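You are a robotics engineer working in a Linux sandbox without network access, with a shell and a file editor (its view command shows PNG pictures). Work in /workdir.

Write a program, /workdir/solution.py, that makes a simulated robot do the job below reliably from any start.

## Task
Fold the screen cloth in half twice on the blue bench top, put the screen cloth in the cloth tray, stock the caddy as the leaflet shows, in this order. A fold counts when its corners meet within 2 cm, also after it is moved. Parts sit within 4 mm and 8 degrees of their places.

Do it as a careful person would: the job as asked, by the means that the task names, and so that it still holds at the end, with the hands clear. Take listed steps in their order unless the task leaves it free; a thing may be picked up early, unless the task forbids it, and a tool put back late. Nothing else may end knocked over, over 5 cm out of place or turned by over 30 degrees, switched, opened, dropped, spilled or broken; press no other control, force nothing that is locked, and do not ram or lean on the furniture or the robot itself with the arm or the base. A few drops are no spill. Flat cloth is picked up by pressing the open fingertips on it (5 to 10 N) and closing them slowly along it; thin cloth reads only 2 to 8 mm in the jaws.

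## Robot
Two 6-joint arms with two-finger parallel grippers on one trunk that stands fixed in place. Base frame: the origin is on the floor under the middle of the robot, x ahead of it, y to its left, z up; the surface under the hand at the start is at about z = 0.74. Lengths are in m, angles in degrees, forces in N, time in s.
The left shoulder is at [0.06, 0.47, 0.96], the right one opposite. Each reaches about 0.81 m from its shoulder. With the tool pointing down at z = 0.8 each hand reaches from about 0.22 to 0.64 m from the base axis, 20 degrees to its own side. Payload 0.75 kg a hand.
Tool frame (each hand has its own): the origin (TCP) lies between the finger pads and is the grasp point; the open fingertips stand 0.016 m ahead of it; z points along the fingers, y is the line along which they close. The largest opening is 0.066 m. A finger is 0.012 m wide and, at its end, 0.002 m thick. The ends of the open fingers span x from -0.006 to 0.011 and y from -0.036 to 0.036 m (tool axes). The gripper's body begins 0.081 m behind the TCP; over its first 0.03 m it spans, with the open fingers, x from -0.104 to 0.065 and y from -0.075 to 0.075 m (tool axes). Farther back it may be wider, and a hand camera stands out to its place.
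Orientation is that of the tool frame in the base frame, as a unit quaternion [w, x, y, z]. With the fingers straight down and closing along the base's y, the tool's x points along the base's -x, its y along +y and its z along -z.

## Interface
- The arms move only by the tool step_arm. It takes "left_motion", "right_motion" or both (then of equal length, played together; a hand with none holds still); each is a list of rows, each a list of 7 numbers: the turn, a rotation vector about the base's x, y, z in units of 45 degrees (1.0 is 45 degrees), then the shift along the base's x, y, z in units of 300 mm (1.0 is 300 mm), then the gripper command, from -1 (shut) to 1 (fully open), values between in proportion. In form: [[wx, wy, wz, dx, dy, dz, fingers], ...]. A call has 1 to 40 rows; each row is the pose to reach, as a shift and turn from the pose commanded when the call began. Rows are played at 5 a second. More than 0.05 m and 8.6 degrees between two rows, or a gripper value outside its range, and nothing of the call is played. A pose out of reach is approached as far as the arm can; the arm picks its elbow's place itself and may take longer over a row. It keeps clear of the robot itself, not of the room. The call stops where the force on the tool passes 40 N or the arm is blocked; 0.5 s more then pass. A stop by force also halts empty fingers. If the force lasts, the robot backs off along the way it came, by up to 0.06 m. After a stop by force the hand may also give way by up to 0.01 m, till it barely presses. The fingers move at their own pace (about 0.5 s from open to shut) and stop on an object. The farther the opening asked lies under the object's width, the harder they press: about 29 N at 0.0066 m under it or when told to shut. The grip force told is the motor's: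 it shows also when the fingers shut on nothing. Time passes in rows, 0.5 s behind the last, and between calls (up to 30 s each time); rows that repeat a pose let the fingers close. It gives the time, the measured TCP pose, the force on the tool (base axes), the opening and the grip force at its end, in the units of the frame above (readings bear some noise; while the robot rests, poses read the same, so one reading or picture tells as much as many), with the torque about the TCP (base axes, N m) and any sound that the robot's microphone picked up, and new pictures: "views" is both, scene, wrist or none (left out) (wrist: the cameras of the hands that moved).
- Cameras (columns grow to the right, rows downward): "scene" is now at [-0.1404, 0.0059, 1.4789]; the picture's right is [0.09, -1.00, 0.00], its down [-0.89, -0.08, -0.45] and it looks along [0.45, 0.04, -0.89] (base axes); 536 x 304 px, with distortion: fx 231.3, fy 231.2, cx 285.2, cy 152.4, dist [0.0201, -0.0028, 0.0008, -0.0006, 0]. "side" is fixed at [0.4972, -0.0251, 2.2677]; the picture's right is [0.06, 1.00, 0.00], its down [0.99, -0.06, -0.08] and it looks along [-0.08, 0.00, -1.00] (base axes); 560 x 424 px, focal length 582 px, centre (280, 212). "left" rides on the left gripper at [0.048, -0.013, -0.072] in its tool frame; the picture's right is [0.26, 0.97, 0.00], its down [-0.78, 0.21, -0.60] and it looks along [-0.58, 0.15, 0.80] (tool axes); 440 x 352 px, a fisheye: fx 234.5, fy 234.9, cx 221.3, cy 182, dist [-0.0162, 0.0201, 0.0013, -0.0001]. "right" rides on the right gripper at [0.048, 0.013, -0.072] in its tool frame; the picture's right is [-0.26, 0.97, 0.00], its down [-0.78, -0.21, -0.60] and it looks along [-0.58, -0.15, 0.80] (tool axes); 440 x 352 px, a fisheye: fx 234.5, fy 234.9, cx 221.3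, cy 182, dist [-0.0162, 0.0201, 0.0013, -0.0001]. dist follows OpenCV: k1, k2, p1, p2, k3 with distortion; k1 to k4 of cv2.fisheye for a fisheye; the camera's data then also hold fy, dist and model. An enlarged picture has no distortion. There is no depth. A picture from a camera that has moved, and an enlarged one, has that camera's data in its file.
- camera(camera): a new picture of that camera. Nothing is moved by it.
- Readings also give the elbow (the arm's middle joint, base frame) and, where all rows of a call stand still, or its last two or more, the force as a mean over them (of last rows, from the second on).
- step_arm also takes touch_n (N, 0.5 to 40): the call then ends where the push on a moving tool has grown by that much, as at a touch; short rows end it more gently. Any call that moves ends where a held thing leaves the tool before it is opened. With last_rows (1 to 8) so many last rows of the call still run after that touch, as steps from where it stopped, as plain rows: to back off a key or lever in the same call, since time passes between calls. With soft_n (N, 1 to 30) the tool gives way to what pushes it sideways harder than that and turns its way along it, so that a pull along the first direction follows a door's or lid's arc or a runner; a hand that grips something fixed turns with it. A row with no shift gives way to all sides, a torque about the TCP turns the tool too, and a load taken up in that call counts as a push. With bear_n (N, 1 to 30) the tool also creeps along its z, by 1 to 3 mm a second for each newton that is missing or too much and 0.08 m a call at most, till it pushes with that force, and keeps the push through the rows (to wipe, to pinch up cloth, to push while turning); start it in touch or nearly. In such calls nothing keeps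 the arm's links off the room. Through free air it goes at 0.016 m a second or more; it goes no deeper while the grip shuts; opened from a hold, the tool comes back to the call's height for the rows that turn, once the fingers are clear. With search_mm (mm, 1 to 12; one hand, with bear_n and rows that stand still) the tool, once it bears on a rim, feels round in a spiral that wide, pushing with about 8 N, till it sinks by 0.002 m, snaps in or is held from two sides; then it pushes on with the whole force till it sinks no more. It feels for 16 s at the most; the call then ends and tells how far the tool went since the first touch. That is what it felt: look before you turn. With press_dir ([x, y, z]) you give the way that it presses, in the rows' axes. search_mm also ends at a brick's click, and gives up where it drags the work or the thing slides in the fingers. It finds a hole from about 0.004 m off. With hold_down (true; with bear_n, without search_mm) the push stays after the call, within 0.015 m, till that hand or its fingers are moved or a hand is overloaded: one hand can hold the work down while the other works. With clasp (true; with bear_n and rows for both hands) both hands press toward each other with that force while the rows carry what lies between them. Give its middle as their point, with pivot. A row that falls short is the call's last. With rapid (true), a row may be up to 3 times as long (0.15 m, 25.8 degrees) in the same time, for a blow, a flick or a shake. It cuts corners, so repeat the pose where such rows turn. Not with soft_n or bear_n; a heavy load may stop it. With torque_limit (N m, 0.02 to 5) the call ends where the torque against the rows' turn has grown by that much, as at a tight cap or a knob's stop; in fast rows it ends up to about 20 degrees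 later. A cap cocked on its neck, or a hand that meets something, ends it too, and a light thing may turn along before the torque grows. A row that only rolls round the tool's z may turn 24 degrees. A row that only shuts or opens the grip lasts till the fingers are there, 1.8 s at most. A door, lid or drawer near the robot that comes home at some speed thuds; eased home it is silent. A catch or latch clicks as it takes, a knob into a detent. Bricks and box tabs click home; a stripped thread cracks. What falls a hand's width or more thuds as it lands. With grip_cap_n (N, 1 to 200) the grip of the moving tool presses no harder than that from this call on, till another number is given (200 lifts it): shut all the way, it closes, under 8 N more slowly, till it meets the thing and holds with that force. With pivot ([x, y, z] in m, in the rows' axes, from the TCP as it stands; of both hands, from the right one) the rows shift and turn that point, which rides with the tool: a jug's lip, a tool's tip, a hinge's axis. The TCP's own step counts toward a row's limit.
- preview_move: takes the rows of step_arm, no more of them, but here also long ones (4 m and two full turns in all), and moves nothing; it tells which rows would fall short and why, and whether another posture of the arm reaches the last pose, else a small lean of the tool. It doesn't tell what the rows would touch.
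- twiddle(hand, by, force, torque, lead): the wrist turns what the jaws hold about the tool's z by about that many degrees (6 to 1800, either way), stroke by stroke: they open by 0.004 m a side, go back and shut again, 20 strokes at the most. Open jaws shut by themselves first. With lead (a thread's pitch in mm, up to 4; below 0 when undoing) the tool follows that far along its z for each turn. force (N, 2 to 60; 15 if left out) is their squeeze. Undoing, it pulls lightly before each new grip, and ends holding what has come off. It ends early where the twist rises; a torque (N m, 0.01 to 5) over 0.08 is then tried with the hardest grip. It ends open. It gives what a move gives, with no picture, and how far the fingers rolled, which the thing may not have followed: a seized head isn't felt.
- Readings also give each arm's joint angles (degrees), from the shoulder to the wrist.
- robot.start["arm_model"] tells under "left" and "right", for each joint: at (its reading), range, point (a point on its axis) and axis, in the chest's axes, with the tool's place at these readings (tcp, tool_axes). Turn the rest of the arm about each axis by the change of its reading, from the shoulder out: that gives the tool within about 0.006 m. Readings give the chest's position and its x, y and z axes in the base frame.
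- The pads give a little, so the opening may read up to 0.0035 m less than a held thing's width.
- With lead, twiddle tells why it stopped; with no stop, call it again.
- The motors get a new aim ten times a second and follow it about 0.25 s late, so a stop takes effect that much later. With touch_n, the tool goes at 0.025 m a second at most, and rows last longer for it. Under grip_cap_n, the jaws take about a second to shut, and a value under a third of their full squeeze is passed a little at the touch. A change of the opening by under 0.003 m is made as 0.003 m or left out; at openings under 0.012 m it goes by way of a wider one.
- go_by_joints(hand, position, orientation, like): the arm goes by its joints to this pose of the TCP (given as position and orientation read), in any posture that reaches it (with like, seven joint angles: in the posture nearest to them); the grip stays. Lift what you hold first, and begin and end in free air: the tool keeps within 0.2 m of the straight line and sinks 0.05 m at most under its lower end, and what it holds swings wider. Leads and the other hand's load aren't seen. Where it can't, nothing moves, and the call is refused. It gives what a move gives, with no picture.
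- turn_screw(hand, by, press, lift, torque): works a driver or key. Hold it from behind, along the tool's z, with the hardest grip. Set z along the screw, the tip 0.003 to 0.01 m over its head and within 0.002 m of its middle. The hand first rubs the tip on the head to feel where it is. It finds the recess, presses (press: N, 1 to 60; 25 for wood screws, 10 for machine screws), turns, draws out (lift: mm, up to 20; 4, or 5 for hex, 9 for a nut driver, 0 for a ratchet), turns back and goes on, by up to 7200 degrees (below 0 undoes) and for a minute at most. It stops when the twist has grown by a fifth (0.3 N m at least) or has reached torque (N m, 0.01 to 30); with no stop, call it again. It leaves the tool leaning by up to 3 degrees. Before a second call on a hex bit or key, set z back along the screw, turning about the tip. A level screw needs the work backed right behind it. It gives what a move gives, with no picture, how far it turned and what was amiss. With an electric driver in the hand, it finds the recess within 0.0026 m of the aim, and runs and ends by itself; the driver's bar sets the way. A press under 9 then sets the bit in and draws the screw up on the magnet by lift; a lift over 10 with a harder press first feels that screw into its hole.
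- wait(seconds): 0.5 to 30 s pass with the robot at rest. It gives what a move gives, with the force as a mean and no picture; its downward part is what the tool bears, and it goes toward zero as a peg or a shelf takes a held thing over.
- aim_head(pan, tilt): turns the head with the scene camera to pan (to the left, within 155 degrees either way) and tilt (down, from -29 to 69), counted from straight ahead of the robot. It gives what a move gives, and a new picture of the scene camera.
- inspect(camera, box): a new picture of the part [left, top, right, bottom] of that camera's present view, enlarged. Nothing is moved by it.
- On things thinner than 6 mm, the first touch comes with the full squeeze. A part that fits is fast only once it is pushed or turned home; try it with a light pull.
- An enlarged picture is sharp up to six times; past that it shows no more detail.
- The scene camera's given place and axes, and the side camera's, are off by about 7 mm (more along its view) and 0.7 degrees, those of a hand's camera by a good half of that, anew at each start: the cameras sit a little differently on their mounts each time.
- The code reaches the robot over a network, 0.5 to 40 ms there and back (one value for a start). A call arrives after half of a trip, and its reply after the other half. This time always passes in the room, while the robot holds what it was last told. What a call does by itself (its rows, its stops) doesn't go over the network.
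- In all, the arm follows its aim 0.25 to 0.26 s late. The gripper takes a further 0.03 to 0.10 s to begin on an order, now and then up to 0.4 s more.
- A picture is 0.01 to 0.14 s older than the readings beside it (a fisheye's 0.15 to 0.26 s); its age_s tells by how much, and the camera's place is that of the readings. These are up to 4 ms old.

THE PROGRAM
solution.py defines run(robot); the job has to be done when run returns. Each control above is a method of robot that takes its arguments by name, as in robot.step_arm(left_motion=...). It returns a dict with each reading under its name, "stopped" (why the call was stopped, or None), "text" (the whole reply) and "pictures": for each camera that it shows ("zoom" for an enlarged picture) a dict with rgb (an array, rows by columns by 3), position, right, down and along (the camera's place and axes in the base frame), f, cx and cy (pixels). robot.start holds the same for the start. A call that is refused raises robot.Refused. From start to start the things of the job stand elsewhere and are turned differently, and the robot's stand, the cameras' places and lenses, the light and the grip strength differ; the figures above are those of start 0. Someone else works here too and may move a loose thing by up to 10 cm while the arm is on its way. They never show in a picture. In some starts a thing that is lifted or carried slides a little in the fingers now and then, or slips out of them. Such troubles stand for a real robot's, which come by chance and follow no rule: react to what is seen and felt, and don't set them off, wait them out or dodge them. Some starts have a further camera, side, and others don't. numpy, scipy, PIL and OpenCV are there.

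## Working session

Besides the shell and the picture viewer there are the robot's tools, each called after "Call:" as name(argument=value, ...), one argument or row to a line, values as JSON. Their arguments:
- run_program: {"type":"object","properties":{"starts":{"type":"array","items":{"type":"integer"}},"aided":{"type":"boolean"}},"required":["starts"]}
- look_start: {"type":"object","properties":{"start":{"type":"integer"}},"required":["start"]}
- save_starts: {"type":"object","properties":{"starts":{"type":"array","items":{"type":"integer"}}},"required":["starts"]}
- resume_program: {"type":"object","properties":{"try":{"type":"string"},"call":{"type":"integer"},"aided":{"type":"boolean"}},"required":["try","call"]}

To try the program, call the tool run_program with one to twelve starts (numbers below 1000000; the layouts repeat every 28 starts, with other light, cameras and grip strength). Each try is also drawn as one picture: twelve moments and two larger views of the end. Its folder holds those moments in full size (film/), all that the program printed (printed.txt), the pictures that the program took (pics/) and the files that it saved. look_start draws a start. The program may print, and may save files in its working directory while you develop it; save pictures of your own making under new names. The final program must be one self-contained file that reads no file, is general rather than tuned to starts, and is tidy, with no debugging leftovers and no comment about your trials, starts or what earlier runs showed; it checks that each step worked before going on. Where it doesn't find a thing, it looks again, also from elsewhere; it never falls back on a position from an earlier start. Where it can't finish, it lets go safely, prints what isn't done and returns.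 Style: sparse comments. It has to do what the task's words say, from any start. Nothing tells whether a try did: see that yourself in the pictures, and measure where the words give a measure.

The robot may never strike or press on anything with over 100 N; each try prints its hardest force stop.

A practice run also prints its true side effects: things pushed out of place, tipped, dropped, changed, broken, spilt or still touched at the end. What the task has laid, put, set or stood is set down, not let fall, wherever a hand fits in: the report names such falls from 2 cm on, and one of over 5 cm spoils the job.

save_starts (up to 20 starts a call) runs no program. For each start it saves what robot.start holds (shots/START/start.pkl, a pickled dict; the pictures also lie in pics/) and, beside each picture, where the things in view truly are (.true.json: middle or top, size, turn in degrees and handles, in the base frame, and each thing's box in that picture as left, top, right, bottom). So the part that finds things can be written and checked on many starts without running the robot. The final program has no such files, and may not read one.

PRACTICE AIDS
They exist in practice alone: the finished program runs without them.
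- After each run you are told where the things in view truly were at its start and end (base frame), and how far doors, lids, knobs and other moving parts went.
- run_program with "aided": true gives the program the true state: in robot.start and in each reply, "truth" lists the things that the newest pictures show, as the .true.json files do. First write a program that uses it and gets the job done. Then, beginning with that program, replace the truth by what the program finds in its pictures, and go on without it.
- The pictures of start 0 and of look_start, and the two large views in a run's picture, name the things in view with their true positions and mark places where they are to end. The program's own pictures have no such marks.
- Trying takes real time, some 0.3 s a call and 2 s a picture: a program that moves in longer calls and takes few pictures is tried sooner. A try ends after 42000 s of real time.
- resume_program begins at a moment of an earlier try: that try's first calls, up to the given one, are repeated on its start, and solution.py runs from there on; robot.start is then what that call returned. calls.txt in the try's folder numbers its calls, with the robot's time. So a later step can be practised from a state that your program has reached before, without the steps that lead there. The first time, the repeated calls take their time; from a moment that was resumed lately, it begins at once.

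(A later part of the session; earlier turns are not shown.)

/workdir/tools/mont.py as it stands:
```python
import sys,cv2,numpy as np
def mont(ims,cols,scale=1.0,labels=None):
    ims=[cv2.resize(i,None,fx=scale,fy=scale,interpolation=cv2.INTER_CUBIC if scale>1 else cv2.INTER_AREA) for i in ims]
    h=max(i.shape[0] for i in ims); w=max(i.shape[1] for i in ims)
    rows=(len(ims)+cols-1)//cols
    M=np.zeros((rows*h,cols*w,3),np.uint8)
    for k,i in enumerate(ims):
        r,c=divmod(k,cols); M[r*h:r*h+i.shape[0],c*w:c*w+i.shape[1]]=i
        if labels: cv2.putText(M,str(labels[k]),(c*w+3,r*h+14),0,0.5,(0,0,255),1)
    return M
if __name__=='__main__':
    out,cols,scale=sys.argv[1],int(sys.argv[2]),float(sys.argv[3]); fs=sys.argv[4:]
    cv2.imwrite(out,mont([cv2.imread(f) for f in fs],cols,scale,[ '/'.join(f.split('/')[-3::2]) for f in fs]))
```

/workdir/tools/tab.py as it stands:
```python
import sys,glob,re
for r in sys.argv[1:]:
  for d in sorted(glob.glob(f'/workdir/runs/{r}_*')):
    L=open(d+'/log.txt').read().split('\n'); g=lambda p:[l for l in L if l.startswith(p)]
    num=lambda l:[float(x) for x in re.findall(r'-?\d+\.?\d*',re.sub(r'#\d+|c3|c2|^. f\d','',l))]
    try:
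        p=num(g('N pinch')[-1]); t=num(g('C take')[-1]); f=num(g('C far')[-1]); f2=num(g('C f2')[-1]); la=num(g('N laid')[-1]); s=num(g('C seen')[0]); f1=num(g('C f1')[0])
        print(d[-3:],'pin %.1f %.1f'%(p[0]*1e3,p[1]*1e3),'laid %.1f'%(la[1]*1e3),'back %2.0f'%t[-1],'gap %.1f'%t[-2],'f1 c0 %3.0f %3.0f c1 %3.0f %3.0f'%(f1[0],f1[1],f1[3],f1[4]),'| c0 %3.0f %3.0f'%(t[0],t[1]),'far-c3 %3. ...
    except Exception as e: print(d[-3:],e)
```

Call:
run_program(
  starts=[413,414,415,416,418,419,420,421,422,423,424,425],
  aided=true,
)

```text
start 413: the program ran to its end; ended at 498 s after 325 calls; force stops 0; side effects: none; picture: runs/198_start413/film.png
truly, at the start (base frame, m): screen cloth middle [0.412, 0.213, 0.741], its own corners [[0.248, 0.346, 0.741], [0.278, 0.05, 0.741], [0.575, 0.085, 0.742], [0.544, 0.372, 0.741]], 100% lying open; blue bench top top [0.535, 0.175, 0.74], turned -90.0 degrees; cloth tray inside top [0.385, 0.51, 0.744], turned -90.0 degrees; cleaning caddy middle [0.525, -0.125, 0.754], turned -81.0 degrees; solvent bottle middle [0.397, -0.008, 0.793], turned 28.0 degrees; screen spray middle [0.332, -0.146, 0.794], turned 57.0 degrees; finger cot tube middle [0.352, -0.213, 0.775], turned 65.0 degrees; air blower middle [0.218, -0.168, 0.794], turned -100.0 degrees; swab tube middle [0.283, -0.286, 0.783], turned 72.0 degrees; lens brush middle [0.307, -0.069, 0.78], turned -36.0 degrees; inspection torch middle [0.294, -0.206, 0.782], turned -155.0 degrees; sticker tub middle [0.247, -0.035, 0.769], turned 18.0 degrees; cloth tray middle [0.385, 0.51, 0.752], turned -90.0 degrees; leaflet middle [0.728, -0.11, 0.873], turned -92.0 degrees
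truly, at the end (base frame, m): screen cloth middle [0.379, 0.535, 0.748], its own corners [[0.454, 0.476, 0.746], [0.458, 0.474, 0.758], [0.46, 0.48, 0.759], [0.45, 0.478, 0.745]], 26% lying open; blue bench top top [0.535, 0.175, 0.74], turned -90.0 degrees; cloth tray inside top [0.385, 0.51, 0.744], turned -90.0 degrees; cleaning caddy middle [0.525, -0.125, 0.754], turned -81.0 degrees; solvent bottle middle [0.542, -0.035, 0.798], turned -84.0 degrees; screen spray middle [0.551, -0.092, 0.799], turned 32.0 degrees; finger cot tube middle [0.559, -0.145, 0.78], turned 116.0 degrees; air blower middle [0.569, -0.205, 0.799], turned 105.0 degrees; swab tube middle [0.479, -0.044, 0.788], turned 89.0 degrees; lens brush middle [0.488, -0.102, 0.785], turned -20.0 degrees; inspection torch middle [0.496, -0.155, 0.787], turned -168.0 degrees; sticker tub middle [0.505, -0.217, 0.774], turned 31.0 degrees; cloth tray middle [0.385, 0.51, 0.752], turned -90.0 degrees; red lead middle [0.342, -0.765, 0.742]; red power plug middle [0.49, -0.73, 0.745], turned -90.0 degrees; red usb plug middle [0.488, -0.8, 0.744], turned -90.0 degrees

start 414: the program ran to its end; ended at 479 s after 324 calls; force stops 0; side effects: none; picture: runs/198_start414/film.png
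truly, at the start (base frame, m): screen cloth middle [0.412, 0.011, 0.741], its own corners [[0.261, 0.159, 0.741], [0.263, -0.139, 0.741], [0.562, -0.132, 0.742], [0.558, 0.157, 0.741]], 99% lying open; blue bench top top [0.585, -0.025, 0.74], turned -90.0 degrees; cloth tray inside top [0.435, 0.31, 0.744], turned -90.0 degrees; cleaning caddy middle [0.577, -0.285, 0.754], turned -97.0 degrees; solvent bottle middle [0.511, -0.472, 0.793], turned 170.0 degrees; screen spray middle [0.366, -0.189, 0.794], turned -3.0 degrees; finger cot tube middle [0.316, -0.332, 0.775], turned 171.0 degrees; air blower middle [0.382, -0.336, 0.794], turned 148.0 degrees; swab tube middle [0.463, -0.348, 0.783], turned 85.0 degrees; lens brush middle [0.313, -0.475, 0.78], turned 7.0 degrees; inspection torch middle [0.297, -0.263, 0.782], turned -175.0 degrees; sticker tub middle [0.367, -0.267, 0.769], turned 161.0 degrees; cloth tray middle [0.435, 0.31, 0.752], turned -90.0 degrees
truly, at the end (base frame, m): screen cloth middle [0.433, 0.326, 0.747], its own corners [[0.501, 0.253, 0.746], [0.503, 0.254, 0.748], [0.506, 0.264, 0.756], [0.497, 0.254, 0.745]], 26% lying open; blue bench top top [0.585, -0.025, 0.74], turned -90.0 degrees; cloth tray inside top [0.435, 0.31, 0.744], turned -90.0 degrees; cleaning caddy middle [0.577, -0.285, 0.754], turned -97.0 degrees; solvent bottle middle [0.619, -0.2, 0.798], turned 166.0 degrees; screen spray middle [0.611, -0.26, 0.799], turned -30.0 degrees; finger cot tube middle [0.605, -0.313, 0.78], turned -162.0 degrees; air blower middle [0.596, -0.374, 0.799], turned -178.0 degrees; swab tube middle [0.553, -0.193, 0.788], turned 97.0 degrees; lens brush middle [0.546, -0.252, 0.785], turned 73.0 degrees; inspection torch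 middle [0.541, -0.306, 0.787], turned 163.0 degrees; sticker tub middle [0.534, -0.366, 0.774], turned 138.0 degrees; cloth tray middle [0.435, 0.31, 0.752], turned -90.0 degrees

start 415: the program ran to its end; ended at 468 s after 312 calls; force stops 0; side effects: none; picture: runs/198_start415/film.png
truly, at the start (base frame, m): screen cloth middle [0.463, 0.1, 0.741], its own corners [[0.305, 0.24, 0.741], [0.322, -0.057, 0.741], [0.62, -0.035, 0.742], [0.601, 0.253, 0.741]], 100% lying open; blue bench top top [0.585, 0.075, 0.74], turned -90.0 degrees; cloth tray inside top [0.435, 0.41, 0.744], turned -90.0 degrees; cleaning caddy middle [0.56, -0.219, 0.754], turned 105.0 degrees; solvent bottle middle [0.43, -0.216, 0.793], turned 84.0 degrees; screen spray middle [0.321, -0.357, 0.794], turned -140.0 degrees; finger cot tube middle [0.31, -0.087, 0.775], turned 83.0 degrees; air blower middle [0.494, -0.399, 0.794], turned 152.0 degrees; swab tube middle [0.383, -0.084, 0.783], turned 72.0 degrees; lens brush middle [0.408, -0.307, 0.78], turned 135.0 degrees; inspection torch middle [0.321, -0.161, 0.782], turned -132.0 degrees; sticker tub middle [0.354, -0.228, 0.769], turned 41.0 degrees; cloth tray middle [0.435, 0.41, 0.752], turned -90.0 degrees
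truly, at the end (base frame, m): screen cloth middle [0.428, 0.426, 0.748], its own corners [[0.503, 0.364, 0.746], [0.511, 0.37, 0.756], [0.508, 0.37, 0.758], [0.498, 0.366, 0.745]], 26% lying open; blue bench top top [0.585, 0.075, 0.74], turned -90.0 degrees; cloth tray inside top [0.435, 0.41, 0.744], turned -90.0 degrees; cleaning caddy middle [0.56, -0.219, 0.754], turned 105.0 degrees; solvent bottle middle [0.552, -0.311, 0.798], turned 117.0 degrees; screen spray middle [0.537, -0.255, 0.799], turned -140.0 degrees; finger cot tube middle [0.524, -0.202, 0.78], turned 96.0 degrees; air blower middle [0.508, -0.144, 0.799], turned 179.0 degrees; swab tube middle [0.614, -0.295, 0.788], turned 40.0 degrees; lens brush middle [0.6, -0.239, 0.785], turned -127.0 degrees; inspection torch middle [0.585, -0.186, 0.787], turned -154.0 degrees; sticker tub middle [0.571, -0.127, 0.774], turned 15.0 degrees; cloth tray middle [0.435, 0.41, 0.752], turned -90.0 degrees; red lead middle [0.392, -0.865, 0.742]; red power plug middle [0.54, -0.83, 0.745], turned -90.0 degrees

start 416: the program ran to its end; ended at 462 s after 313 calls; force stops 0; side effects: none; picture: runs/198_start416/film.png
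truly, at the start (base frame, m): screen cloth middle [0.418, 0.116, 0.741], its own corners [[0.252, 0.246, 0.741], [0.287, -0.049, 0.741], [0.583, -0.01, 0.742], [0.547, 0.277, 0.741]], 100% lying open; blue bench top top [0.585, 0.075, 0.74], turned -90.0 degrees; cloth tray inside top [0.435, 0.41, 0.744], turned -90.0 degrees; cleaning caddy middle [0.517, -0.223, 0.754], turned -94.0 degrees; solvent bottle middle [0.41, -0.301, 0.793], turned -176.0 degrees; screen spray middle [0.412, -0.143, 0.794], turned -85.0 degrees; finger cot tube middle [0.569, -0.433, 0.775], turned 115.0 degrees; air blower middle [0.313, -0.419, 0.794], turned 12.0 degrees; swab tube middle [0.369, -0.078, 0.783], turned -89.0 degrees; lens brush middle [0.303, -0.341, 0.78], turned 135.0 degrees; inspection torch middle [0.428, -0.394, 0.782], turned -139.0 degrees; sticker tub middle [0.309, -0.232, 0.769], turned 37.0 degrees
truly, at the end (base frame, m): screen cloth middle [0.429, 0.428, 0.748], its own corners [[0.508, 0.38, 0.747], [0.512, 0.366, 0.757], [0.506, 0.366, 0.759], [0.504, 0.381, 0.745]], 28% lying open; blue bench top top [0.585, 0.075, 0.74], turned -90.0 degrees; cloth tray inside top [0.435, 0.41, 0.744], turned -90.0 degrees; cleaning caddy middle [0.517, -0.223, 0.754], turned -94.0 degrees; solvent bottle middle [0.553, -0.139, 0.798], turned -127.0 degrees; screen spray middle [0.549, -0.197, 0.799], turned -98.0 degrees; finger cot tube middle [0.546, -0.25, 0.78], turned 174.0 degrees; air blower middle [0.541, -0.311, 0.799], turned 21.0 degrees; swab tube middle [0.489, -0.133, 0.788], turned -102.0 degrees; lens brush middle [0.485, -0.191, 0.785], turned 170.0 degrees; inspection torch middle [0.482, -0.246, 0.787], turned -123.0 degrees; sticker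 tub middle [0.477, -0.306, 0.774], turned 11.0 degrees; cloth tray middle [0.435, 0.41, 0.752], turned -90.0 degrees; red lead middle [0.392, -0.865, 0.742]; red power plug middle [0.54, -0.83, 0.745], turned -90.0 degrees

start 418: the program ran to its end; ended at 455 s after 314 calls; force stops 0; side effects: none; picture: runs/198_start418/film.png
truly, at the start (base frame, m): screen cloth middle [0.482, 0.06, 0.741], its own corners [[0.323, 0.198, 0.741], [0.343, -0.098, 0.741], [0.64, -0.073, 0.742], [0.619, 0.214, 0.741]], 100% lying open; blue bench top top [0.635, 0.025, 0.74], turned -90.0 degrees; cloth tray inside top [0.485, 0.36, 0.744], turned -90.0 degrees; cleaning caddy middle [0.604, -0.38, 0.754], turned 75.0 degrees; solvent bottle middle [0.412, -0.305, 0.793], turned 83.0 degrees; screen spray middle [0.472, -0.381, 0.794], turned 127.0 degrees; finger cot tube middle [0.458, -0.194, 0.775], turned 31.0 degrees; air blower middle [0.422, -0.475, 0.794], turned -167.0 degrees; swab tube middle [0.301, -0.421, 0.783], turned -62.0 degrees; lens brush middle [0.645, -0.109, 0.78], turned 153.0 degrees; inspection torch middle [0.476, -0.254, 0.782], turned -149.0 degrees; sticker tub middle [0.372, -0.154, 0.769], turned 71.0 degrees
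truly, at the end (base frame, m): screen cloth middle [0.479, 0.383, 0.748], its own corners [[0.549, 0.314, 0.747], [0.553, 0.316, 0.753], [0.552, 0.319, 0.757], [0.546, 0.319, 0.745]], 26% lying open; blue bench top top [0.635, 0.025, 0.74], turned -90.0 degrees; cloth tray inside top [0.485, 0.36, 0.744], turned -90.0 degrees; cleaning caddy middle [0.604, -0.38, 0.754], turned 74.0 degrees; solvent bottle middle [0.55, -0.456, 0.798], turned 99.0 degrees; screen spray middle [0.566, -0.4, 0.799], turned 124.0 degrees; finger cot tube middle [0.581, -0.348, 0.78], turned 20.0 degrees; air blower middle [0.598, -0.288, 0.799], turned -151.0 degrees; swab tube middle [0.613, -0.474, 0.788], turned -76.0 degrees; lens brush middle [0.63, -0.418, 0.785], turned -173.0 degrees; inspection torch middle [0.643, -0.366, 0.787], turned -166.0 degrees; sticker tub middle [0.661, -0.307, 0.774], turned 25.0 degrees; cloth tray middle [0.485, 0.36, 0.752], turned -90.0 degrees; red lead middle [0.442, -0.915, 0.742]

start 419: the program ran to its end; ended at 446 s after 299 calls; force stops 0; side effects: none; picture: runs/198_start419/film.png
truly, at the start (base frame, m): screen cloth middle [0.394, 0.067, 0.741], its own corners [[0.219, 0.186, 0.741], [0.274, -0.107, 0.741], [0.567, -0.047, 0.742], [0.512, 0.236, 0.741]], 100% lying open; blue bench top top [0.535, 0.025, 0.74], turned -90.0 degrees; cloth tray inside top [0.385, 0.36, 0.744], turned -90.0 degrees; cleaning caddy middle [0.486, -0.272, 0.754], turned -84.0 degrees; solvent bottle middle [0.353, -0.366, 0.793], turned -72.0 degrees; screen spray middle [0.224, -0.494, 0.794], turned -83.0 degrees; finger cot tube middle [0.303, -0.444, 0.775], turned 75.0 degrees; air blower middle [0.4, -0.517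, 0.794], turned 96.0 degrees; swab tube middle [0.355, -0.255, 0.783], turned -151.0 degrees; lens brush middle [0.351, -0.315, 0.78], turned 90.0 degrees; inspection torch middle [0.328, -0.171, 0.782], turned 86.0 degrees; sticker tub middle [0.22, -0.246, 0.769], turned -54.0 degrees
truly, at the end (base frame, m): screen cloth middle [0.384, 0.379, 0.748], its own corners [[0.456, 0.312, 0.747], [0.459, 0.314, 0.753], [0.458, 0.316, 0.757], [0.453, 0.317, 0.745]], 26% lying open; blue bench top top [0.535, 0.025, 0.74], turned -90.0 degrees; cloth tray inside top [0.385, 0.36, 0.744], turned -90.0 degrees; cleaning caddy middle [0.486, -0.272, 0.754], turned -84.0 degrees; solvent bottle middle [0.51, -0.183, 0.798], turned -69.0 degrees; screen spray middle [0.514, -0.24, 0.799], turned -48.0 degrees; finger cot tube middle [0.519, -0.294, 0.78], turned 130.0 degrees; air blower middle [0.527, -0.355, 0.799], turned 117.0 degrees; swab tube middle [0.445, -0.188, 0.788], turned -151.0 degrees; lens brush middle [0.45, -0.246, 0.785], turned 112.0 degrees; inspection torch middle [0.455, -0.301, 0.787], turned 61.0 degrees; sticker tub middle [0.461, -0.361, 0.774], turned -41.0 degrees; cloth tray middle [0.385, 0.36, 0.752], turned -90.0 degrees; red lead middle [0.342, -0.915, 0.742]; red power plug middle [0.49, -0.88, 0.745], turned -90.0 degrees

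start 420: the program ran to its end; ended at 584 s after 408 calls; force stops 0; side effects: none; picture: runs/198_start420/film.png
truly, at the start (base frame, m): screen cloth middle [0.464, 0.05, 0.741], its own corners [[0.311, 0.196, 0.741], [0.317, -0.102, 0.741], [0.616, -0.091, 0.742], [0.608, 0.198, 0.741]], 100% lying open; blue bench top top [0.585, 0.025, 0.74], turned -90.0 degrees; cloth tray inside top [0.435, 0.36, 0.744], turned -90.0 degrees; cleaning caddy middle [0.556, -0.33, 0.754], turned -74.0 degrees; solvent bottle middle [0.334, -0.441, 0.793], turned -14.0 degrees; screen spray middle [0.368, -0.203, 0.794], turned -9.0 degrees; finger cot tube middle [0.37, -0.274, 0.775], turned 73.0 degrees; air blower middle [0.42, -0.138, 0.794], turned -169.0 degrees; swab tube middle [0.403, -0.399, 0.783], turned 125.0 degrees; lens brush middle [0.353, -0.151, 0.78], turned 36.0 degrees; inspection torch middle [0.256, -0.43, 0.782], turned -157.0 degrees; sticker tub middle [0.292, -0.26, 0.769], turned 70.0 degrees; cloth tray middle [0.435, 0.36, 0.752], turned -90.0 degrees
truly, at the end (base frame, m): screen cloth middle [0.421, 0.394, 0.75], its own corners [[0.475, 0.351, 0.745], [0.513, 0.327, 0.745], [0.51, 0.343, 0.753], [0.47, 0.339, 0.745]], 28% lying open; blue bench top top [0.585, 0.025, 0.74], turned -90.0 degrees; cloth tray inside top [0.435, 0.36, 0.744], turned -90.0 degrees; cleaning caddy middle [0.556, -0.33, 0.754], turned -74.0 degrees; solvent bottle middle [0.559, -0.237, 0.798], turned 56.0 degrees; screen spray middle [0.577, -0.293, 0.799], turned -52.0 degrees; finger cot tube middle [0.592, -0.345, 0.78], turned 4.0 degrees; air blower middle [0.609, -0.403, 0.799], turned 156.0 degrees; swab tube middle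 [0.498, -0.256, 0.788], turned 146.0 degrees; lens brush middle [0.514, -0.312, 0.785], turned -62.0 degrees; inspection torch middle [0.531, -0.364, 0.787], turned -156.0 degrees; sticker tub middle [0.547, -0.423, 0.774], turned 34.0 degrees; cloth tray middle [0.435, 0.36, 0.752], turned -90.0 degrees; red lead middle [0.392, -0.915, 0.742]

start 421: the program ran to its end; ended at 471 s after 327 calls; force stops 0; side effects: none; picture: runs/198_start421/film.png
truly, at the start (base frame, m): screen cloth middle [0.454, 0.068, 0.741], its own corners [[0.282, 0.191, 0.741], [0.33, -0.103, 0.741], [0.624, -0.05, 0.742], [0.576, 0.234, 0.741]], 100% lying open; blue bench top top [0.585, 0.025, 0.74], turned -90.0 degrees; cloth tray inside top [0.435, 0.36, 0.744], turned -90.0 degrees; cleaning caddy middle [0.59, -0.249, 0.754], turned -90.0 degrees; solvent bottle middle [0.393, -0.485, 0.793], turned -72.0 degrees; screen spray middle [0.276, -0.143, 0.794], turned -8.0 degrees; finger cot tube middle [0.443, -0.18, 0.775], turned 6.0 degrees; air blower middle [0.414, -0.249, 0.794], turned -133.0 degrees; swab tube middle [0.472, -0.348, 0.783], turned 159.0 degrees; lens brush middle [0.32, -0.318, 0.78], turned 58.0 degrees; inspection torch middle [0.305, -0.407, 0.782], turned 4.0 degrees; sticker tub middle [0.323, -0.252, 0.769], turned -159.0 degrees; cloth tray middle [0.435, 0.36, 0.752], turned -90.0 degrees
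truly, at the end (base frame, m): screen cloth middle [0.434, 0.371, 0.748], its own corners [[0.511, 0.313, 0.746], [0.516, 0.312, 0.748], [0.518, 0.319, 0.749], [0.508, 0.315, 0.745]], 26% lying open; blue bench top top [0.585, 0.025, 0.74], turned -90.0 degrees; cloth tray inside top [0.435, 0.36, 0.744], turned -90.0 degrees; cleaning caddy middle [0.59, -0.249, 0.754], turned -90.0 degrees; solvent bottle middle [0.622, -0.16, 0.798], turned -140.0 degrees; screen spray middle [0.621, -0.22, 0.799], turned -40.0 degrees; finger cot tube middle [0.621, -0.275, 0.78], turned 38.0 degrees; air blower middle [0.623, -0.335, 0.799], turned -151.0 degrees; swab tube middle [0.556, -0.161, 0.788], turned 177.0 degrees; lens brush middle [0.556, -0.22, 0.785], turned 95.0 degrees; inspection torch middle [0.558, -0.274, 0.787], turned 11.0 degrees; sticker tub middle [0.558, -0.335, 0.774], turned 177.0 degrees; cloth tray middle [0.435, 0.36, 0.752], turned -90.0 degrees; red lead middle [0.392, -0.915, 0.742]

start 422: the program ran to its end; ended at 459 s after 317 calls; force stops 0; side effects: none; picture: runs/198_start422/film.png
truly, at the start (base frame, m): screen cloth middle [0.481, -0.008, 0.741], its own corners [[0.313, 0.12, 0.741], [0.352, -0.175, 0.741], [0.647, -0.131, 0.742], [0.608, 0.154, 0.741]], 100% lying open; blue bench top top [0.585, -0.025, 0.74], turned -90.0 degrees; cloth tray inside top [0.435, 0.31, 0.744], turned -90.0 degrees; cleaning caddy middle [0.577, -0.279, 0.754], turned -90.0 degrees; solvent bottle middle [0.414, -0.362, 0.793], turned -158.0 degrees; screen spray middle [0.302, -0.28, 0.794], turned 130.0 degrees; finger cot tube middle [0.563, -0.492, 0.775], turned -1.0 degrees; air blower middle [0.291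, -0.413, 0.794], turned 99.0 degrees; swab tube middle [0.467, -0.485, 0.783], turned -121.0 degrees; lens brush middle [0.428, -0.276, 0.78], turned -69.0 degrees; inspection torch middle [0.362, -0.579, 0.782], turned 43.0 degrees; sticker tub middle [0.374, -0.207, 0.769], turned -63.0 degrees; cloth tray middle [0.435, 0.31, 0.752], turned -90.0 degrees
truly, at the end (base frame, m): screen cloth middle [0.438, 0.323, 0.748], its own corners [[0.511, 0.262, 0.746], [0.515, 0.257, 0.757], [0.516, 0.262, 0.76], [0.507, 0.263, 0.745]], 27% lying open; blue bench top top [0.585, -0.025, 0.74], turned -90.0 degrees; cloth tray inside top [0.435, 0.31, 0.744], turned -90.0 degrees; cleaning caddy middle [0.577, -0.279, 0.754], turned -90.0 degrees; solvent bottle middle [0.608, -0.192, 0.798], turned -179.0 degrees; screen spray middle [0.608, -0.249, 0.799], turned 114.0 degrees; finger cot tube middle [0.607, -0.302, 0.78], turned 58.0 degrees; air blower middle [0.608, -0.364, 0.799], turned 95.0 degrees; swab tube middle [0.543, -0.191, 0.788], turned -90.0 degrees; lens brush middle [0.542, -0.251, 0.785], turned -23.0 degrees; inspection torch middle [0.543, -0.304, 0.787], turned 81.0 degrees; sticker tub middle [0.544, -0.366, 0.774], turned -89.0 degrees; cloth tray middle [0.435, 0.31, 0.752], turned -90.0 degrees

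start 423: the program ran to its end; ended at 489 s after 344 calls; force stops 0; side effects: none; picture: runs/198_start423/film.png
truly, at the start (base frame, m): screen cloth middle [0.457, 0.018, 0.741], its own corners [[0.303, 0.163, 0.741], [0.311, -0.135, 0.741], [0.61, -0.122, 0.742], [0.6, 0.167, 0.741]], 100% lying open; blue bench top top [0.585, -0.025, 0.74], turned -90.0 degrees; cloth tray inside top [0.435, 0.31, 0.744], turned -90.0 degrees; cleaning caddy middle [0.546, -0.325, 0.754], turned -91.0 degrees; solvent bottle middle [0.39, -0.497, 0.793], turned -140.0 degrees; screen spray middle [0.364, -0.224, 0.794], turned -172.0 degrees; finger cot tube middle [0.261, -0.328, 0.775], turned -76.0 degrees; air blower middle [0.297, -0.207, 0.794], turned 120.0 degrees; swab tube middle [0.429, -0.283, 0.783], turned -7.0 degrees; lens brush middle [0.446, -0.42, 0.78], turned -14.0 degrees; inspection torch middle [0.323, -0.293, 0.782], turned -31.0 degrees; sticker tub middle [0.348, -0.408, 0.769], turned 25.0 degrees; cloth tray middle [0.435, 0.31, 0.752], turned -90.0 degrees
truly, at the end (base frame, m): screen cloth middle [0.44, 0.338, 0.748], its own corners [[0.511, 0.28, 0.747], [0.494, 0.249, 0.745], [0.507, 0.253, 0.751], [0.509, 0.285, 0.745]], 29% lying open; blue bench top top [0.585, -0.025, 0.74], turned -90.0 degrees; cloth tray inside top [0.435, 0.31, 0.744], turned -90.0 degrees; cleaning caddy middle [0.546, -0.325, 0.754], turned -91.0 degrees; solvent bottle middle [0.578, -0.239, 0.798], turned -71.0 degrees; screen spray middle [0.576, -0.297, 0.799], turned 168.0 degrees; finger cot tube middle [0.576, -0.35, 0.78], turned -58.0 degrees; air blower middle [0.575, -0.412, 0.799], turned 79.0 degrees; swab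 tube middle [0.515, -0.236, 0.788], turned -7.0 degrees; lens brush middle [0.512, -0.296, 0.785], turned 49.0 degrees; inspection torch middle [0.512, -0.349, 0.787], turned -49.0 degrees; sticker tub middle [0.511, -0.411, 0.774], turned 20.0 degrees; cloth tray middle [0.435, 0.31, 0.752], turned -90.0 degrees

start 424: the program ran to its end; ended at 506 s after 348 calls; force stops 0; side effects: none; picture: runs/198_start424/film.png
truly, at the start (base frame, m): screen cloth middle [0.408, 0.162, 0.741], its own corners [[0.249, 0.301, 0.741], [0.268, 0.004, 0.741], [0.566, 0.028, 0.742], [0.545, 0.316, 0.741]], 100% lying open; blue bench top top [0.535, 0.125, 0.74], turned -90.0 degrees; cloth tray inside top [0.385, 0.46, 0.744], turned -90.0 degrees; cleaning caddy middle [0.465, -0.237, 0.754], turned -92.0 degrees; solvent bottle middle [0.212, -0.112, 0.793], turned -21.0 degrees; screen spray middle [0.48, -0.032, 0.794], turned -90.0 degrees; finger cot tube middle [0.293, -0.414, 0.775], turned 147.0 degrees; air blower middle [0.338, -0.203, 0.794], turned -84.0 degrees; swab tube middle [0.289, -0.329, 0.783], turned 60.0 degrees; lens brush middle [0.314, -0.14, 0.78], turned -93.0 degrees; inspection torch middle [0.256, -0.038, 0.782], turned 156.0 degrees; sticker tub middle [0.225, -0.371, 0.769], turned -43.0 degrees; leaflet middle [0.702, -0.089, 0.873], turned -78.0 degrees; cloth tray middle [0.385, 0.46, 0.752], turned -90.0 degrees
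truly, at the end (base frame, m): screen cloth middle [0.381, 0.48, 0.748], its own corners [[0.453, 0.412, 0.747], [0.454, 0.414, 0.756], [0.452, 0.418, 0.759], [0.451, 0.415, 0.745]], 26% lying open; blue bench top top [0.535, 0.125, 0.74], turned -90.0 degrees; cloth tray inside top [0.385, 0.46, 0.744], turned -90.0 degrees; cleaning caddy middle [0.465, -0.237, 0.754], turned -92.0 degrees; solvent bottle middle [0.498, -0.151, 0.798], turned 90.0 degrees; screen spray middle [0.497, -0.209, 0.799], turned -106.0 degrees; finger cot tube middle [0.495, -0.264, 0.78], turned -161.0 degrees; air blower middle [0.494, -0.324, 0.799], turned -128.0 degrees; swab tube middle [0.434, -0.149, 0.788], turned 70.0 degrees; lens brush middle [0.432, -0.207, 0.785], turned -80.0 degrees; inspection torch middle [0.431, -0.261, 0.787], turned 124.0 degrees; sticker tub middle [0.429, -0.322, 0.774], turned -32.0 degrees; cloth tray middle [0.385, 0.46, 0.752], turned -90.0 degrees; red lead middle [0.342, -0.815, 0.742]; red power plug middle [0.49, -0.78, 0.745], turned -90.0 degrees; red usb plug middle [0.488, -0.85, 0.744], turned -90.0 degrees

start 425: the program ran to its end; ended at 495 s after 336 calls; force stops 0; side effects: none; picture: runs/198_start425/film.png
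truly, at the start (base frame, m): screen cloth middle [0.521, -0.015, 0.741], its own corners [[0.369, 0.131, 0.741], [0.374, -0.166, 0.741], [0.672, -0.156, 0.742], [0.665, 0.132, 0.741]], 100% lying open; blue bench top top [0.635, -0.025, 0.74], turned -90.0 degrees; cloth tray inside top [0.485, 0.31, 0.744], turned -90.0 degrees; cleaning caddy middle [0.605, -0.385, 0.754], turned -91.0 degrees; solvent bottle middle [0.486, -0.205, 0.793], turned -89.0 degrees; screen spray middle [0.385, -0.201, 0.794], turned -32.0 degrees; finger cot tube middle [0.404, -0.441, 0.775], turned -43.0 degrees; air blower middle [0.486, -0.332, 0.794], turned 82.0 degrees; swab tube middle [0.344, -0.476, 0.783], turned 170.0 degrees; lens brush middle [0.526, -0.542, 0.78], turned -161.0 degrees; inspection torch middle [0.494, -0.4, 0.782], turned 153.0 degrees; sticker tub middle [0.381, -0.376, 0.769], turned -63.0 degrees; cloth tray middle [0.485, 0.31, 0.752], turned -90.0 degrees
truly, at the end (base frame, m): screen cloth middle [0.481, 0.332, 0.748], its own corners [[0.55, 0.259, 0.747], [0.548, 0.26, 0.748], [0.547, 0.264, 0.758], [0.545, 0.263, 0.745]], 26% lying open; blue bench top top [0.635, -0.025, 0.74], turned -90.0 degrees; cloth tray inside top [0.485, 0.31, 0.744], turned -90.0 degrees; cleaning caddy middle [0.605, -0.385, 0.754], turned -91.0 degrees; solvent bottle middle [0.636, -0.298, 0.798], turned -134.0 degrees; screen spray middle [0.635, -0.357, 0.799], turned -61.0 degrees; finger cot tube middle [0.636, -0.41, 0.78], turned 8.0 degrees; air blower middle [0.635, -0.471, 0.799], turned 14.0 degrees; swab tube middle [0.573, -0.296, 0.788], turned -171.0 degrees; lens brush middle [0.571, -0.355, 0.785], turned -79.0 degrees; inspection torch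 middle [0.572, -0.409, 0.787], turned 150.0 degrees; sticker tub middle [0.57, -0.471, 0.774], turned -79.0 degrees; cloth tray middle [0.485, 0.31, 0.752], turned -90.0 degrees
```

```bash
cd /workdir; grep -h '^R ' runs/198_*/log.txt | cut -c1-70; python3 tools/tab.py 198; for s in 420 423 416; do echo == $s; grep -E '^(C|N (lifted|closed|again|land|near|pinch|cling|plan|hang)|STOP|SHORT|SAVE|FAIL)' runs/198_start$s/log.txt | cut -c1-150; done
```

```text
R cloth max 17 xy 10 off (-6 25 4) | parts ok ok ok ok ok ok ok ok
R cloth max 17 xy 13 off (-2 16 3) | parts ok ok ok ok ok ok ok ok
R cloth max 17 xy 14 off (-7 16 4) | parts ok ok ok ok ok ok ok ok
R cloth max 21 xy 17 off (-6 18 4) | parts ok ok ok ok ok ok ok ok
R cloth max 13 xy 8 off (-6 23 4) | parts ok ok ok ok ok ok ok ok
R cloth max 13 xy 7 off (-1 19 4) | parts ok ok ok ok ok ok ok ok
R cloth max 45 xy 45 off (-14 34 6) | parts ok ok ok ok ok ok ok ok
R cloth max 11 xy 11 off (-1 11 4) | parts ok ok ok ok ok ok ok ok
R cloth max 18 xy 10 off (3 13 4) | parts ok ok ok ok ok ok ok ok
R cloth max 39 xy 39 off (5 28 4) | parts ok ok ok ok ok ok ok ok
R cloth max 14 xy 6 off (-4 20 4) | parts ok ok ok ok ok ok ok ok
R cloth max 13 xy 6 off (-4 22 4) | parts ok ok ok ok ok ok ok ok
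413 pin 2.3 2.3 laid 2.3 back 80 gap 3.9 f1 c0   5   5 c1   3   5 | c0   2   8 far-c3   6   6 | seen c0   2   7 c1   9   9 c2   3   7  20 1
414 pin 2.5 2.5 laid 2.5 back 31 gap 2.5 f1 c0  10 -11 c1   8   2 | c0  -2   6 far-c3   0   6 | seen c0  -1   7 c1  -2   6 c2 -10   6  10 1
415 pin 2.5 2.5 laid 2.2 back 27 gap 4.7 f1 c0   4   6 c1   2   5 | c0   2   6 far-c3   3   6 | seen c0   1   7 c1   5  12 c2   3   7  14 1
416 pin 2.5 2.5 laid 2.2 back 25 gap 4.2 f1 c0   4   4 c1   2   5 | c0  -1   6 far-c3   3   3 | seen c0   1   5 c1  21   6 c2  22  -5  11 3
418 pin 2.4 2.2 laid 2.2 back 70 gap 7.4 f1 c0   4   5 c1   3   6 | c0   2   6 far-c3   5   6 | seen c0   3   6 c1   8   9 c2   8   2  12 1
419 pin 2.4 2.4 laid 2.4 back 27 gap 7.5 f1 c0   5   4 c1   3   3 | c0   3   6 far-c3   5   4 | seen c0   3   5 c1  11  10 c2  10   7  13 1
420 pin 2.3 2.3 laid 2.3 back 34 gap 2.7 f1 c0   6   6 c1   6   8 | c0 -21  33 far-c3 -16  31 | seen c0 -15  34 c1  21  30 c2 -11  27  13 3
421 pin 2.4 2.5 laid 2.4 back 27 gap 2.7 f1 c0  10  -5 c1   9   9 | c0  -1   6 far-c3   1   4 | seen c0  -2   6 c1  -2   9 c2  -9  10  16 1
422 pin 5.8 3.5 laid 2.9 back 25 gap 6.1 f1 c0   3   4 c1   2   1 | c0   1   5 far-c3   5   3 | seen c0   1   5 c1  16   4 c2  12   3  17 1
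423 pin 2.5 2.5 laid 2.3 back 27 gap 3.1 f1 c0   5   5 c1   4   4 | c0   1   7 far-c3   4   8 | seen c0   3   5 c1  30  -7 c2  32 -13  10 3
424 pin 2.6 2.4 laid 2.4 back 55 gap 4.3 f1 c0   7  -2 c1   5   6 | c0   2   4 far-c3   5   0 | seen c0   2   4 c1   8   5 c2   2   2  15 1
425 pin 2.3 2.3 laid 2.3 back 56 gap 2.9 f1 c0   8   5 c1   6   8 | c0   2   9 far-c3   4   8 | seen c0   1   9 c1   4   8 c2   1   4  12 1
== 420
N plan #34 [411.   87.9] 0.0 19.5 ['air blower']
N plan #49 [411.   87.9] 0.0 19.5 []
N pinch #61 [0.0023, 0.0023] [ 1.2 -0.7] [ 1.2 -1.2] -0.0 3.0
N hang #64 (141 -12 41) (147 -10 41) (-148 25 48) (-149 5 40)
C f1 #77 (6 6 2) (6 8 2) c3,c2 (148 58) (-150 62) [-148.5   71.4] [156.6  66.2] [nan 6.2]
N near #80 [-149.3   70. ]
SAVE strip 81
N land #87 [-5.7  4.4] -5.7 3.5 3.1
C f1 #88 (6 6 2) (-2 3 15) c3,c2 (148 58) (-124 57) 13.3
N closed #91 2.0
N lifted #93 2.0 1.0
N near #97 [-148.6   72.6]
SAVE strip 98
N land #104 [-5.1  3.7] None 3.4 3.0
STOP call 105 stopped in row 12 (left hand): the held thing left the tool; the commanded pose is now the measured one
C f1 #106 (-8 18 -1) (-2 8 25) c3,c2 (148 59) (-124 58) 12.9
N closed #109 2.7
N lifted #111 2.7 0.0
C take #113 (-21 33 -1) (3 5 37) c3,c2 (128 64) (-129 63) 2.7 34.0
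C far #116 (-20 34 -1) (3 5 37) c3,c2 (127 64) (25 57) [134.6  66.2] [111.4  95.2]
N cling #125 [1. 0.]
N cling #130 [1. 0.]
N cling #135 [1. 0.]
C f2 #140 (-15 34 -1) (20 30 -1) (-14 24 16) max 38 top 22 c3 (127 63 1) 
C tap #148 (-15 34 -1) (21 30 -1) (-14 25 15) max 39 top 22 c3 (127 63 1) 
C first #155 (-15 34 -1) (21 30 -1) (-14 25 15) max 39 top 22 c3 (127 63 1) [146.1  93.9] [-34.8  -4.3]
C tap #163 (-15 34 -1) (21 30 -1) (-11 27 13) max 37 top 22 c3 (127 63 1) 
C seen #167 (-15 34 -1) (21 30 -1) (-11 27 13) max 37 top 22 c3 (127 63 1) [146.6  94.4] [-30.8  -5.3] 14.0 21.1
C pinched #175 (-13 33 -1) (20 31 -1) (-27 26 24) max 53 top 37 c3 (120 65 1) 2.3
C slid #177 (-13 33 -1) (20 31 -1) (-27 26 24) max 53 top 37 c3 (120 65 1) [8.1 2.4]
C slid #180 (-12 33 -1) (20 32 -1) (-19 31 23) max 46 top 35 c3 (120 65 1) [8.1 3.2]
C slid #183 (-12 33 -1) (21 32 -1) (-19 31 21) max 46 top 33 c3 (120 65 1) [8.1 3.2]
C drawn #190 (-12 33 0) (21 32 0) (-4 34 5) max 38 top 20 c3 (120 65 0) [140.6  97.9] [-21.   -0.5]
C tap #198 (-13 34 0) (20 33 0) (-7 36 2) max 39 top 20 c3 (120 65 0) 
C seen #202 (-13 34 0) (20 33 0) (-7 36 2) max 39 top 20 c3 (120 65 0) [139.6  99.2] [-21.5  -0.3] 14.0 12.0
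SAVE packet 204
N land #211 [-9.3 -5. ] -11.9 1.6 -5.0
C land #211 (-13 34 0) (20 33 0) (-7 36 2) max 39 top 21 c3 (120 65 0) 
C hold #213 (-12 35 -1) (20 34 -1) (-9 37 2) max 39 top 24 c3 (121 63 1) [-54.9   5.5] 12.5
C mid #215 (-14 35 0) (18 33 0) (-7 37 2) max 38 top 67 c3 (53 26 0) 3.9
C down #217 (-11 4 0) (18 35 0) (-9 37 1) max 42 top 41 c3 (51 35 4) 3.9
SAVE tray 221
C first #224 (-12 4 0) (17 35 0) (-9 37 1) max 42 top 36 c3 (47 36 4) [65.8 73.5] [-21.3  -0.8]
C tap #231 (-12 4 0) (17 35 0) (-9 37 2) max 42 top 36 c3 (47 36 4) 
C seen #235 (-12 4 0) (17 35 0) (-9 37 2) max 42 top 36 c3 (47 36 4) [64.8 74. ] [-21.5  -0.8] 8.4 15.8
C pinched #243 (-12 5 0) (13 40 0) (-12 32 20) max 43 top 46 c3 (42 35 4) 2.3
C slid #245 (-12 5 0) (13 40 0) (-12 32 20) max 43 top 46 c3 (42 35 4) [7.3 4. ]
C slid #248 (-12 5 0) (13 40 0) (-8 30 18) max 43 top 44 c3 (42 35 4) [7.3 3.3]
C slid #251 (-12 5 0) (13 40 0) (-9 31 16) max 43 top 42 c3 (42 35 4) [7.3 4. ]
C drawn #258 (-12 5 0) (13 42 0) (-3 38 7) max 45 top 34 c3 (42 35 4) [57.3 79.8] [2.  0.5]
C tap #266 (-12 5 0) (12 43 0) (-4 40 8) max 45 top 34 c3 (42 35 4) 
C seen #270 (-12 5 0) (12 43 0) (-4 40 8) max 45 top 34 c3 (42 35 4) [56.  81.5] [-16.8  -5.5] 8.4 11.2
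== 423
N plan #34 [407.   61.9] -3.2 17.6 []
N pinch #51 [0.0025, 0.0025] [ 1.4 -0.1] [-1.5 -2.3] -0.0 1.4
N hang #54 (142 1 38) (148 2 37) (-149 19 44) (-150 6 38)
C f1 #67 (5 5 2) (4 4 2) c3,c2 (148 60) (-149 66) [-149.1   71. ] [154.8  67.1] [nan  6.]
N near #70 [-148.7   70.7]
SAVE strip 71
N land #77 [-5.6  3.3] None 3.9 3.0
C f1 #78 (5 4 2) (1 5 28) c3,c2 (148 61) (-122 63) 12.3
N closed #81 3.1
N lifted #83 3.1 0.0
C take #85 (1 7 1) (1 1 30) c3,c2 (131 65) (-125 65) 3.1 26.9
C far #88 (1 7 1) (1 1 30) c3,c2 (130 65) (27 63) [139.9  67.1] [133.5  72.6]
N cling #97 [1. 0.]
N cling #102 [1. 1.]
N cling #107 [1. 1.]
C f2 #112 (3 6 2) (30 -6 0) (30 -13 14) max 36 top 34 c3 (130 65 0) 
C tap #119 (3 5 2) (30 -6 0) (30 -14 14) max 36 top 34 c3 (130 66 0) 
C first #126 (3 5 2) (30 -6 0) (30 -14 14) max 36 top 34 c3 (130 66 0) [159.7  63.9] [ -1.  -10.3]
C tap #133 (3 5 2) (30 -7 0) (32 -13 10) max 36 top 34 c3 (130 66 0) 
C seen #137 (3 5 2) (30 -7 0) (32 -13 10) max 36 top 34 c3 (130 66 0) [161.5  62.6] [-0.2 -8.8] 14.0 11.1
SAVE packet 139
N land #146 [-10.6  -5.5] -8.6 1.7 -4.9
C land #146 (3 5 2) (30 -6 0) (32 -13 10) max 36 top 34 c3 (130 66 0) 
C hold #148 (4 4 2) (33 -8 0) (34 -14 10) max 38 top 34 c3 (133 66 0) [-49.1   4.1] 8.5
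C mid #150 (5 3 2) (31 -16 0) (30 -21 11) max 39 top 68 c3 (50 58 0) 4.2
C down #152 (5 2 2) (34 -14 0) (32 -17 9) max 37 top 40 c3 (47 73 4) 4.2
SAVE tray 156
C first #159 (5 2 2) (35 -15 0) (33 -17 9) max 38 top 33 c3 (47 73 4) [83.3 77.5] [ -0.8 -18.5]
C tap #166 (5 2 2) (34 -15 0) (33 -18 9) max 39 top 33 c3 (47 73 4) 
C seen #170 (5 2 2) (34 -15 0) (33 -18 9) max 39 top 33 c3 (47 73 4) [83.  78.3] [ -1.  -20.5] 8.4 18.2
C pinched #178 (5 2 2) (35 -14 0) (12 -23 39) max 47 top 44 c3 (44 74 4) 2.0
C slid #180 (5 2 2) (35 -14 0) (12 -23 39) max 47 top 44 c3 (44 74 4) [3.8 0.8]
C slid #183 (4 3 2) (35 -13 0) (-3 -5 36) max 53 top 41 c3 (44 74 4) [3.8 0.4]
C slid #186 (4 3 1) (35 -13 0) (-4 -4 35) max 53 top 40 c3 (44 74 4) [3.8 0.5]
C drawn #193 (5 2 2) (36 -15 0) (32 -2 7) max 39 top 31 c3 (47 73 4) [84.5 74.3] [-4.  -1.3]
C tap #200 (5 2 2) (36 -15 0) (32 -2 6) max 39 top 31 c3 (47 73 4) 
C seen #204 (5 2 2) (36 -15 0) (32 -2 6) max 39 top 31 c3 (47 73 4) [85.  73.5] [-4.3 -1. ] 8.4 2.6
== 416
N plan #34 [407.   85.2] -4.8 18.7 []
N pinch #47 [0.0025, 0.0025] [ 1.1 -0.3] [0.1 0.3] 6.0 2.3
N hang #50 (142 -10 43) (144 -9 41) (-149 11 44) (-148 2 36)
C f1 #65 (4 4 2) (2 5 2) c3,c2 (144 65) (-153 63) [-152.    69.7] [149.3  70.9] [nan 3.6]
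N near #68 [-152.1   68.1]
SAVE strip 69
N land #75 [-5.3  3.6] None 3.2 2.9
C f1 #76 (3 4 2) (-2 5 10) c3,c2 (141 67) (-126 61) 12.9
N closed #79 4.2
N lifted #81 4.2 0.0
C take #83 (-1 6 1) (-0 4 4) c3,c2 (125 75) (-129 62) 4.2 25.4
C far #86 (-0 6 1) (-0 3 5) c3,c2 (124 75) (17 66) [135.9  70.9] [126.6  78.4]
N cling #95 [1. 0.]
N cling #100 [1. 0.]
N cling #105 [1. 0.]
C f2 #110 (-1 5 1) (17 3 12) (20 -9 17) max 30 top 24 c3 (125 76 0) 
C tap #117 (1 5 2) (19 3 13) (22 -7 16) max 28 top 24 c3 (124 76 0) 
C first #121 (1 5 2) (19 3 13) (22 -7 16) max 28 top 24 c3 (124 76 0) [145.8  80.1] [ -0.5 -13.5]
C tap #129 (1 5 2) (21 6 9) (22 -5 11) max 26 top 24 c3 (124 76 0) 
C seen #133 (1 5 2) (21 6 9) (22 -5 11) max 26 top 24 c3 (124 76 0) [147.1  81.1] [ -0.7 -11. ] 14.0 12.1
SAVE packet 135
N land #142 [-9.6 -5.1] -10.0 1.6 -5.1
C land #142 (1 5 2) (21 6 9) (22 -5 12) max 26 top 22 c3 (124 76 0) 
C hold #144 (-0 4 2) (19 4 10) (20 -5 13) max 25 top 26 c3 (125 76 0) [-46.2   5. ] 12.6
C mid #146 (-0 4 2) (18 4 12) (18 -4 15) max 24 top 65 c3 (55 64 0) 11.8
C down #148 (1 3 2) (13 7 14) (13 1 17) max 21 top 35 c3 (52 70 4) 10.1
SAVE tray 152
C first #155 (1 4 2) (14 8 13) (14 1 17) max 22 top 24 c3 (50 70 4) [74.3 79. ] [-9.3 -8. ]
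C tap #163 (1 4 2) (15 8 12) (15 2 14) max 21 top 23 c3 (50 70 4) 
C seen #167 (1 4 2) (15 8 12) (15 2 14) max 21 top 23 c3 (50 70 4) [74.3 79.8] [-6.3 -7.5] 8.4 4.5
```

```bash
cd /workdir && for r in 173 184 190; do python3 tools/tab.py $r | awk '$NF>1' ; done; for d in runs/173_* runs/184_* runs/190_* runs/198_*; do c=$(grep 'N cling' $d/log.txt | cut -d' ' -f4- | tr -d '\n'); echo -n "${d: -3}$c "; done | sed 's/[0-9]*\[0\. 0\.\] //g'; cd runs; python3 ../tools/mont.py ../v/a.png 4 1.0 198_start423/s_097r.png 198_start423/s_102r.png 198_start423/s_112z.png 198_start416/s_095r.png 198_start416/s_105r.png 198_start416/s_110z.png 198_start420/s_125r.png 198_start420/s_140z.png
```

```text
366 pin 2.5 2.5 laid 2.5 back 25 gap 4.7 f1 c0   2   8 c1   1   4 | c0  -9  23 far-c3  -6  22 | seen c0  -6  16 c1   4  13 c2  -8  11  14 3
369 pin 2.2 2.4 laid 2.4 back 64 gap 4.2 f1 c0   2  12 c1  20  -7 | c0  -3  17 far-c3  -0  15 | seen c0   1  11 c1  -3   2 c2  -0  16  13 2
382 pin 2.6 2.6 laid 2.6 back 27 gap 5.8 f1 c0   2  10 c1   2   2 | c0  -4  14 far-c3   1  11 | seen c0  -2  12 c1   7   9 c2   2   6  15 3
365[0.4 0. ] 366[1.  0.4][1. 0.][0.9 0. ] 367[0.1 0. ] 369[1. 0.][0.6 0. ] 373[0.6 0. ] 382[0.8 0. ][0.9 0. ][0.1 0. ] 383[0.4 0. ] 384[0.5 0. ] 408[0.6 0. ] 416[1. 0.][1. 0.][1. 0.] 420[1. 0.][1. 0.][1. 0.] 423[1. 0.][1. 1.][1. 1.] 425[0.2 0. ] [ WARN:0@0.010] global loadsave.cpp:275 findDecoder imread_('198_start423/s_112z.png'): can't open/read file: check file path/integrity
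[ WARN:0@0.015] global loadsave.cpp:275 findDecoder imread_('198_start416/s_110z.png'): can't open/read file: check file path/integrity
[ WARN:0@0.017] global loadsave.cpp:275 findDecoder imread_('198_start420/s_140z.png'): can't open/read file: check file path/integrity
Traceback (most recent call last):
  File "/workdir/runs/../tools/mont.py", line 13, in <module>
    cv2.imwrite(out,mont([cv2.imread(f) for f in fs],cols,scale,[ '/'.join(f.split('/')[-3::2]) for f in fs]))
                    ~~~~^^^^^^^^^^^^^^^^^^^^^^^^^^^^^^^^^^^^^^^^^^^^^^^^^^^^^^^^^^^^^^^^^^^^^^^^^^^^^^^^^^^^^
  File "/workdir/runs/../tools/mont.py", line 3, in mont
    ims=[cv2.resize(i,None,fx=scale,fy=scale,interpolation=cv2.INTER_CUBIC if scale>1 else cv2.INTER_AREA) for i in ims]
         ~~~~~~~~~~^^^^^^^^^^^^^^^^^^^^^^^^^^^^^^^^^^^^^^^^^^^^^^^^^^^^^^^^^^^^^^^^^^^^^^^^^^^^^^^^^^^^^^^
cv2.error: OpenCV(4.12.0) /io/opencv/modules/imgproc/src/resize.cpp:4208: error: (-215:Assertion failed) !ssize.empty() in function 'resize'
```

View /workdir/v/a.png

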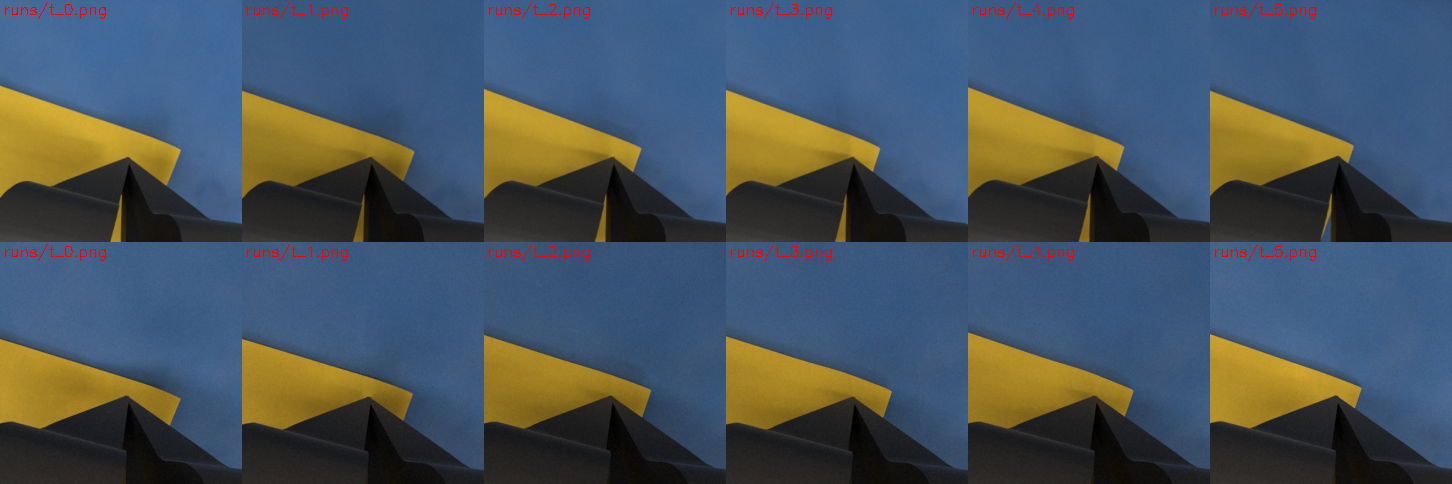

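```bash
cd /workdir/runs; python3 ../tools/mont.py ../v/a.png 4 1.0 198_start423/s_097r.png 198_start423/s_102r.png 198_start423/s_089z.png 198_start423/s_113z.png 198_start416/s_095r.png 198_start416/s_105r.png 198_start416/s_087z.png 198_start416/s_111z.png
```

```text
(no output)
```

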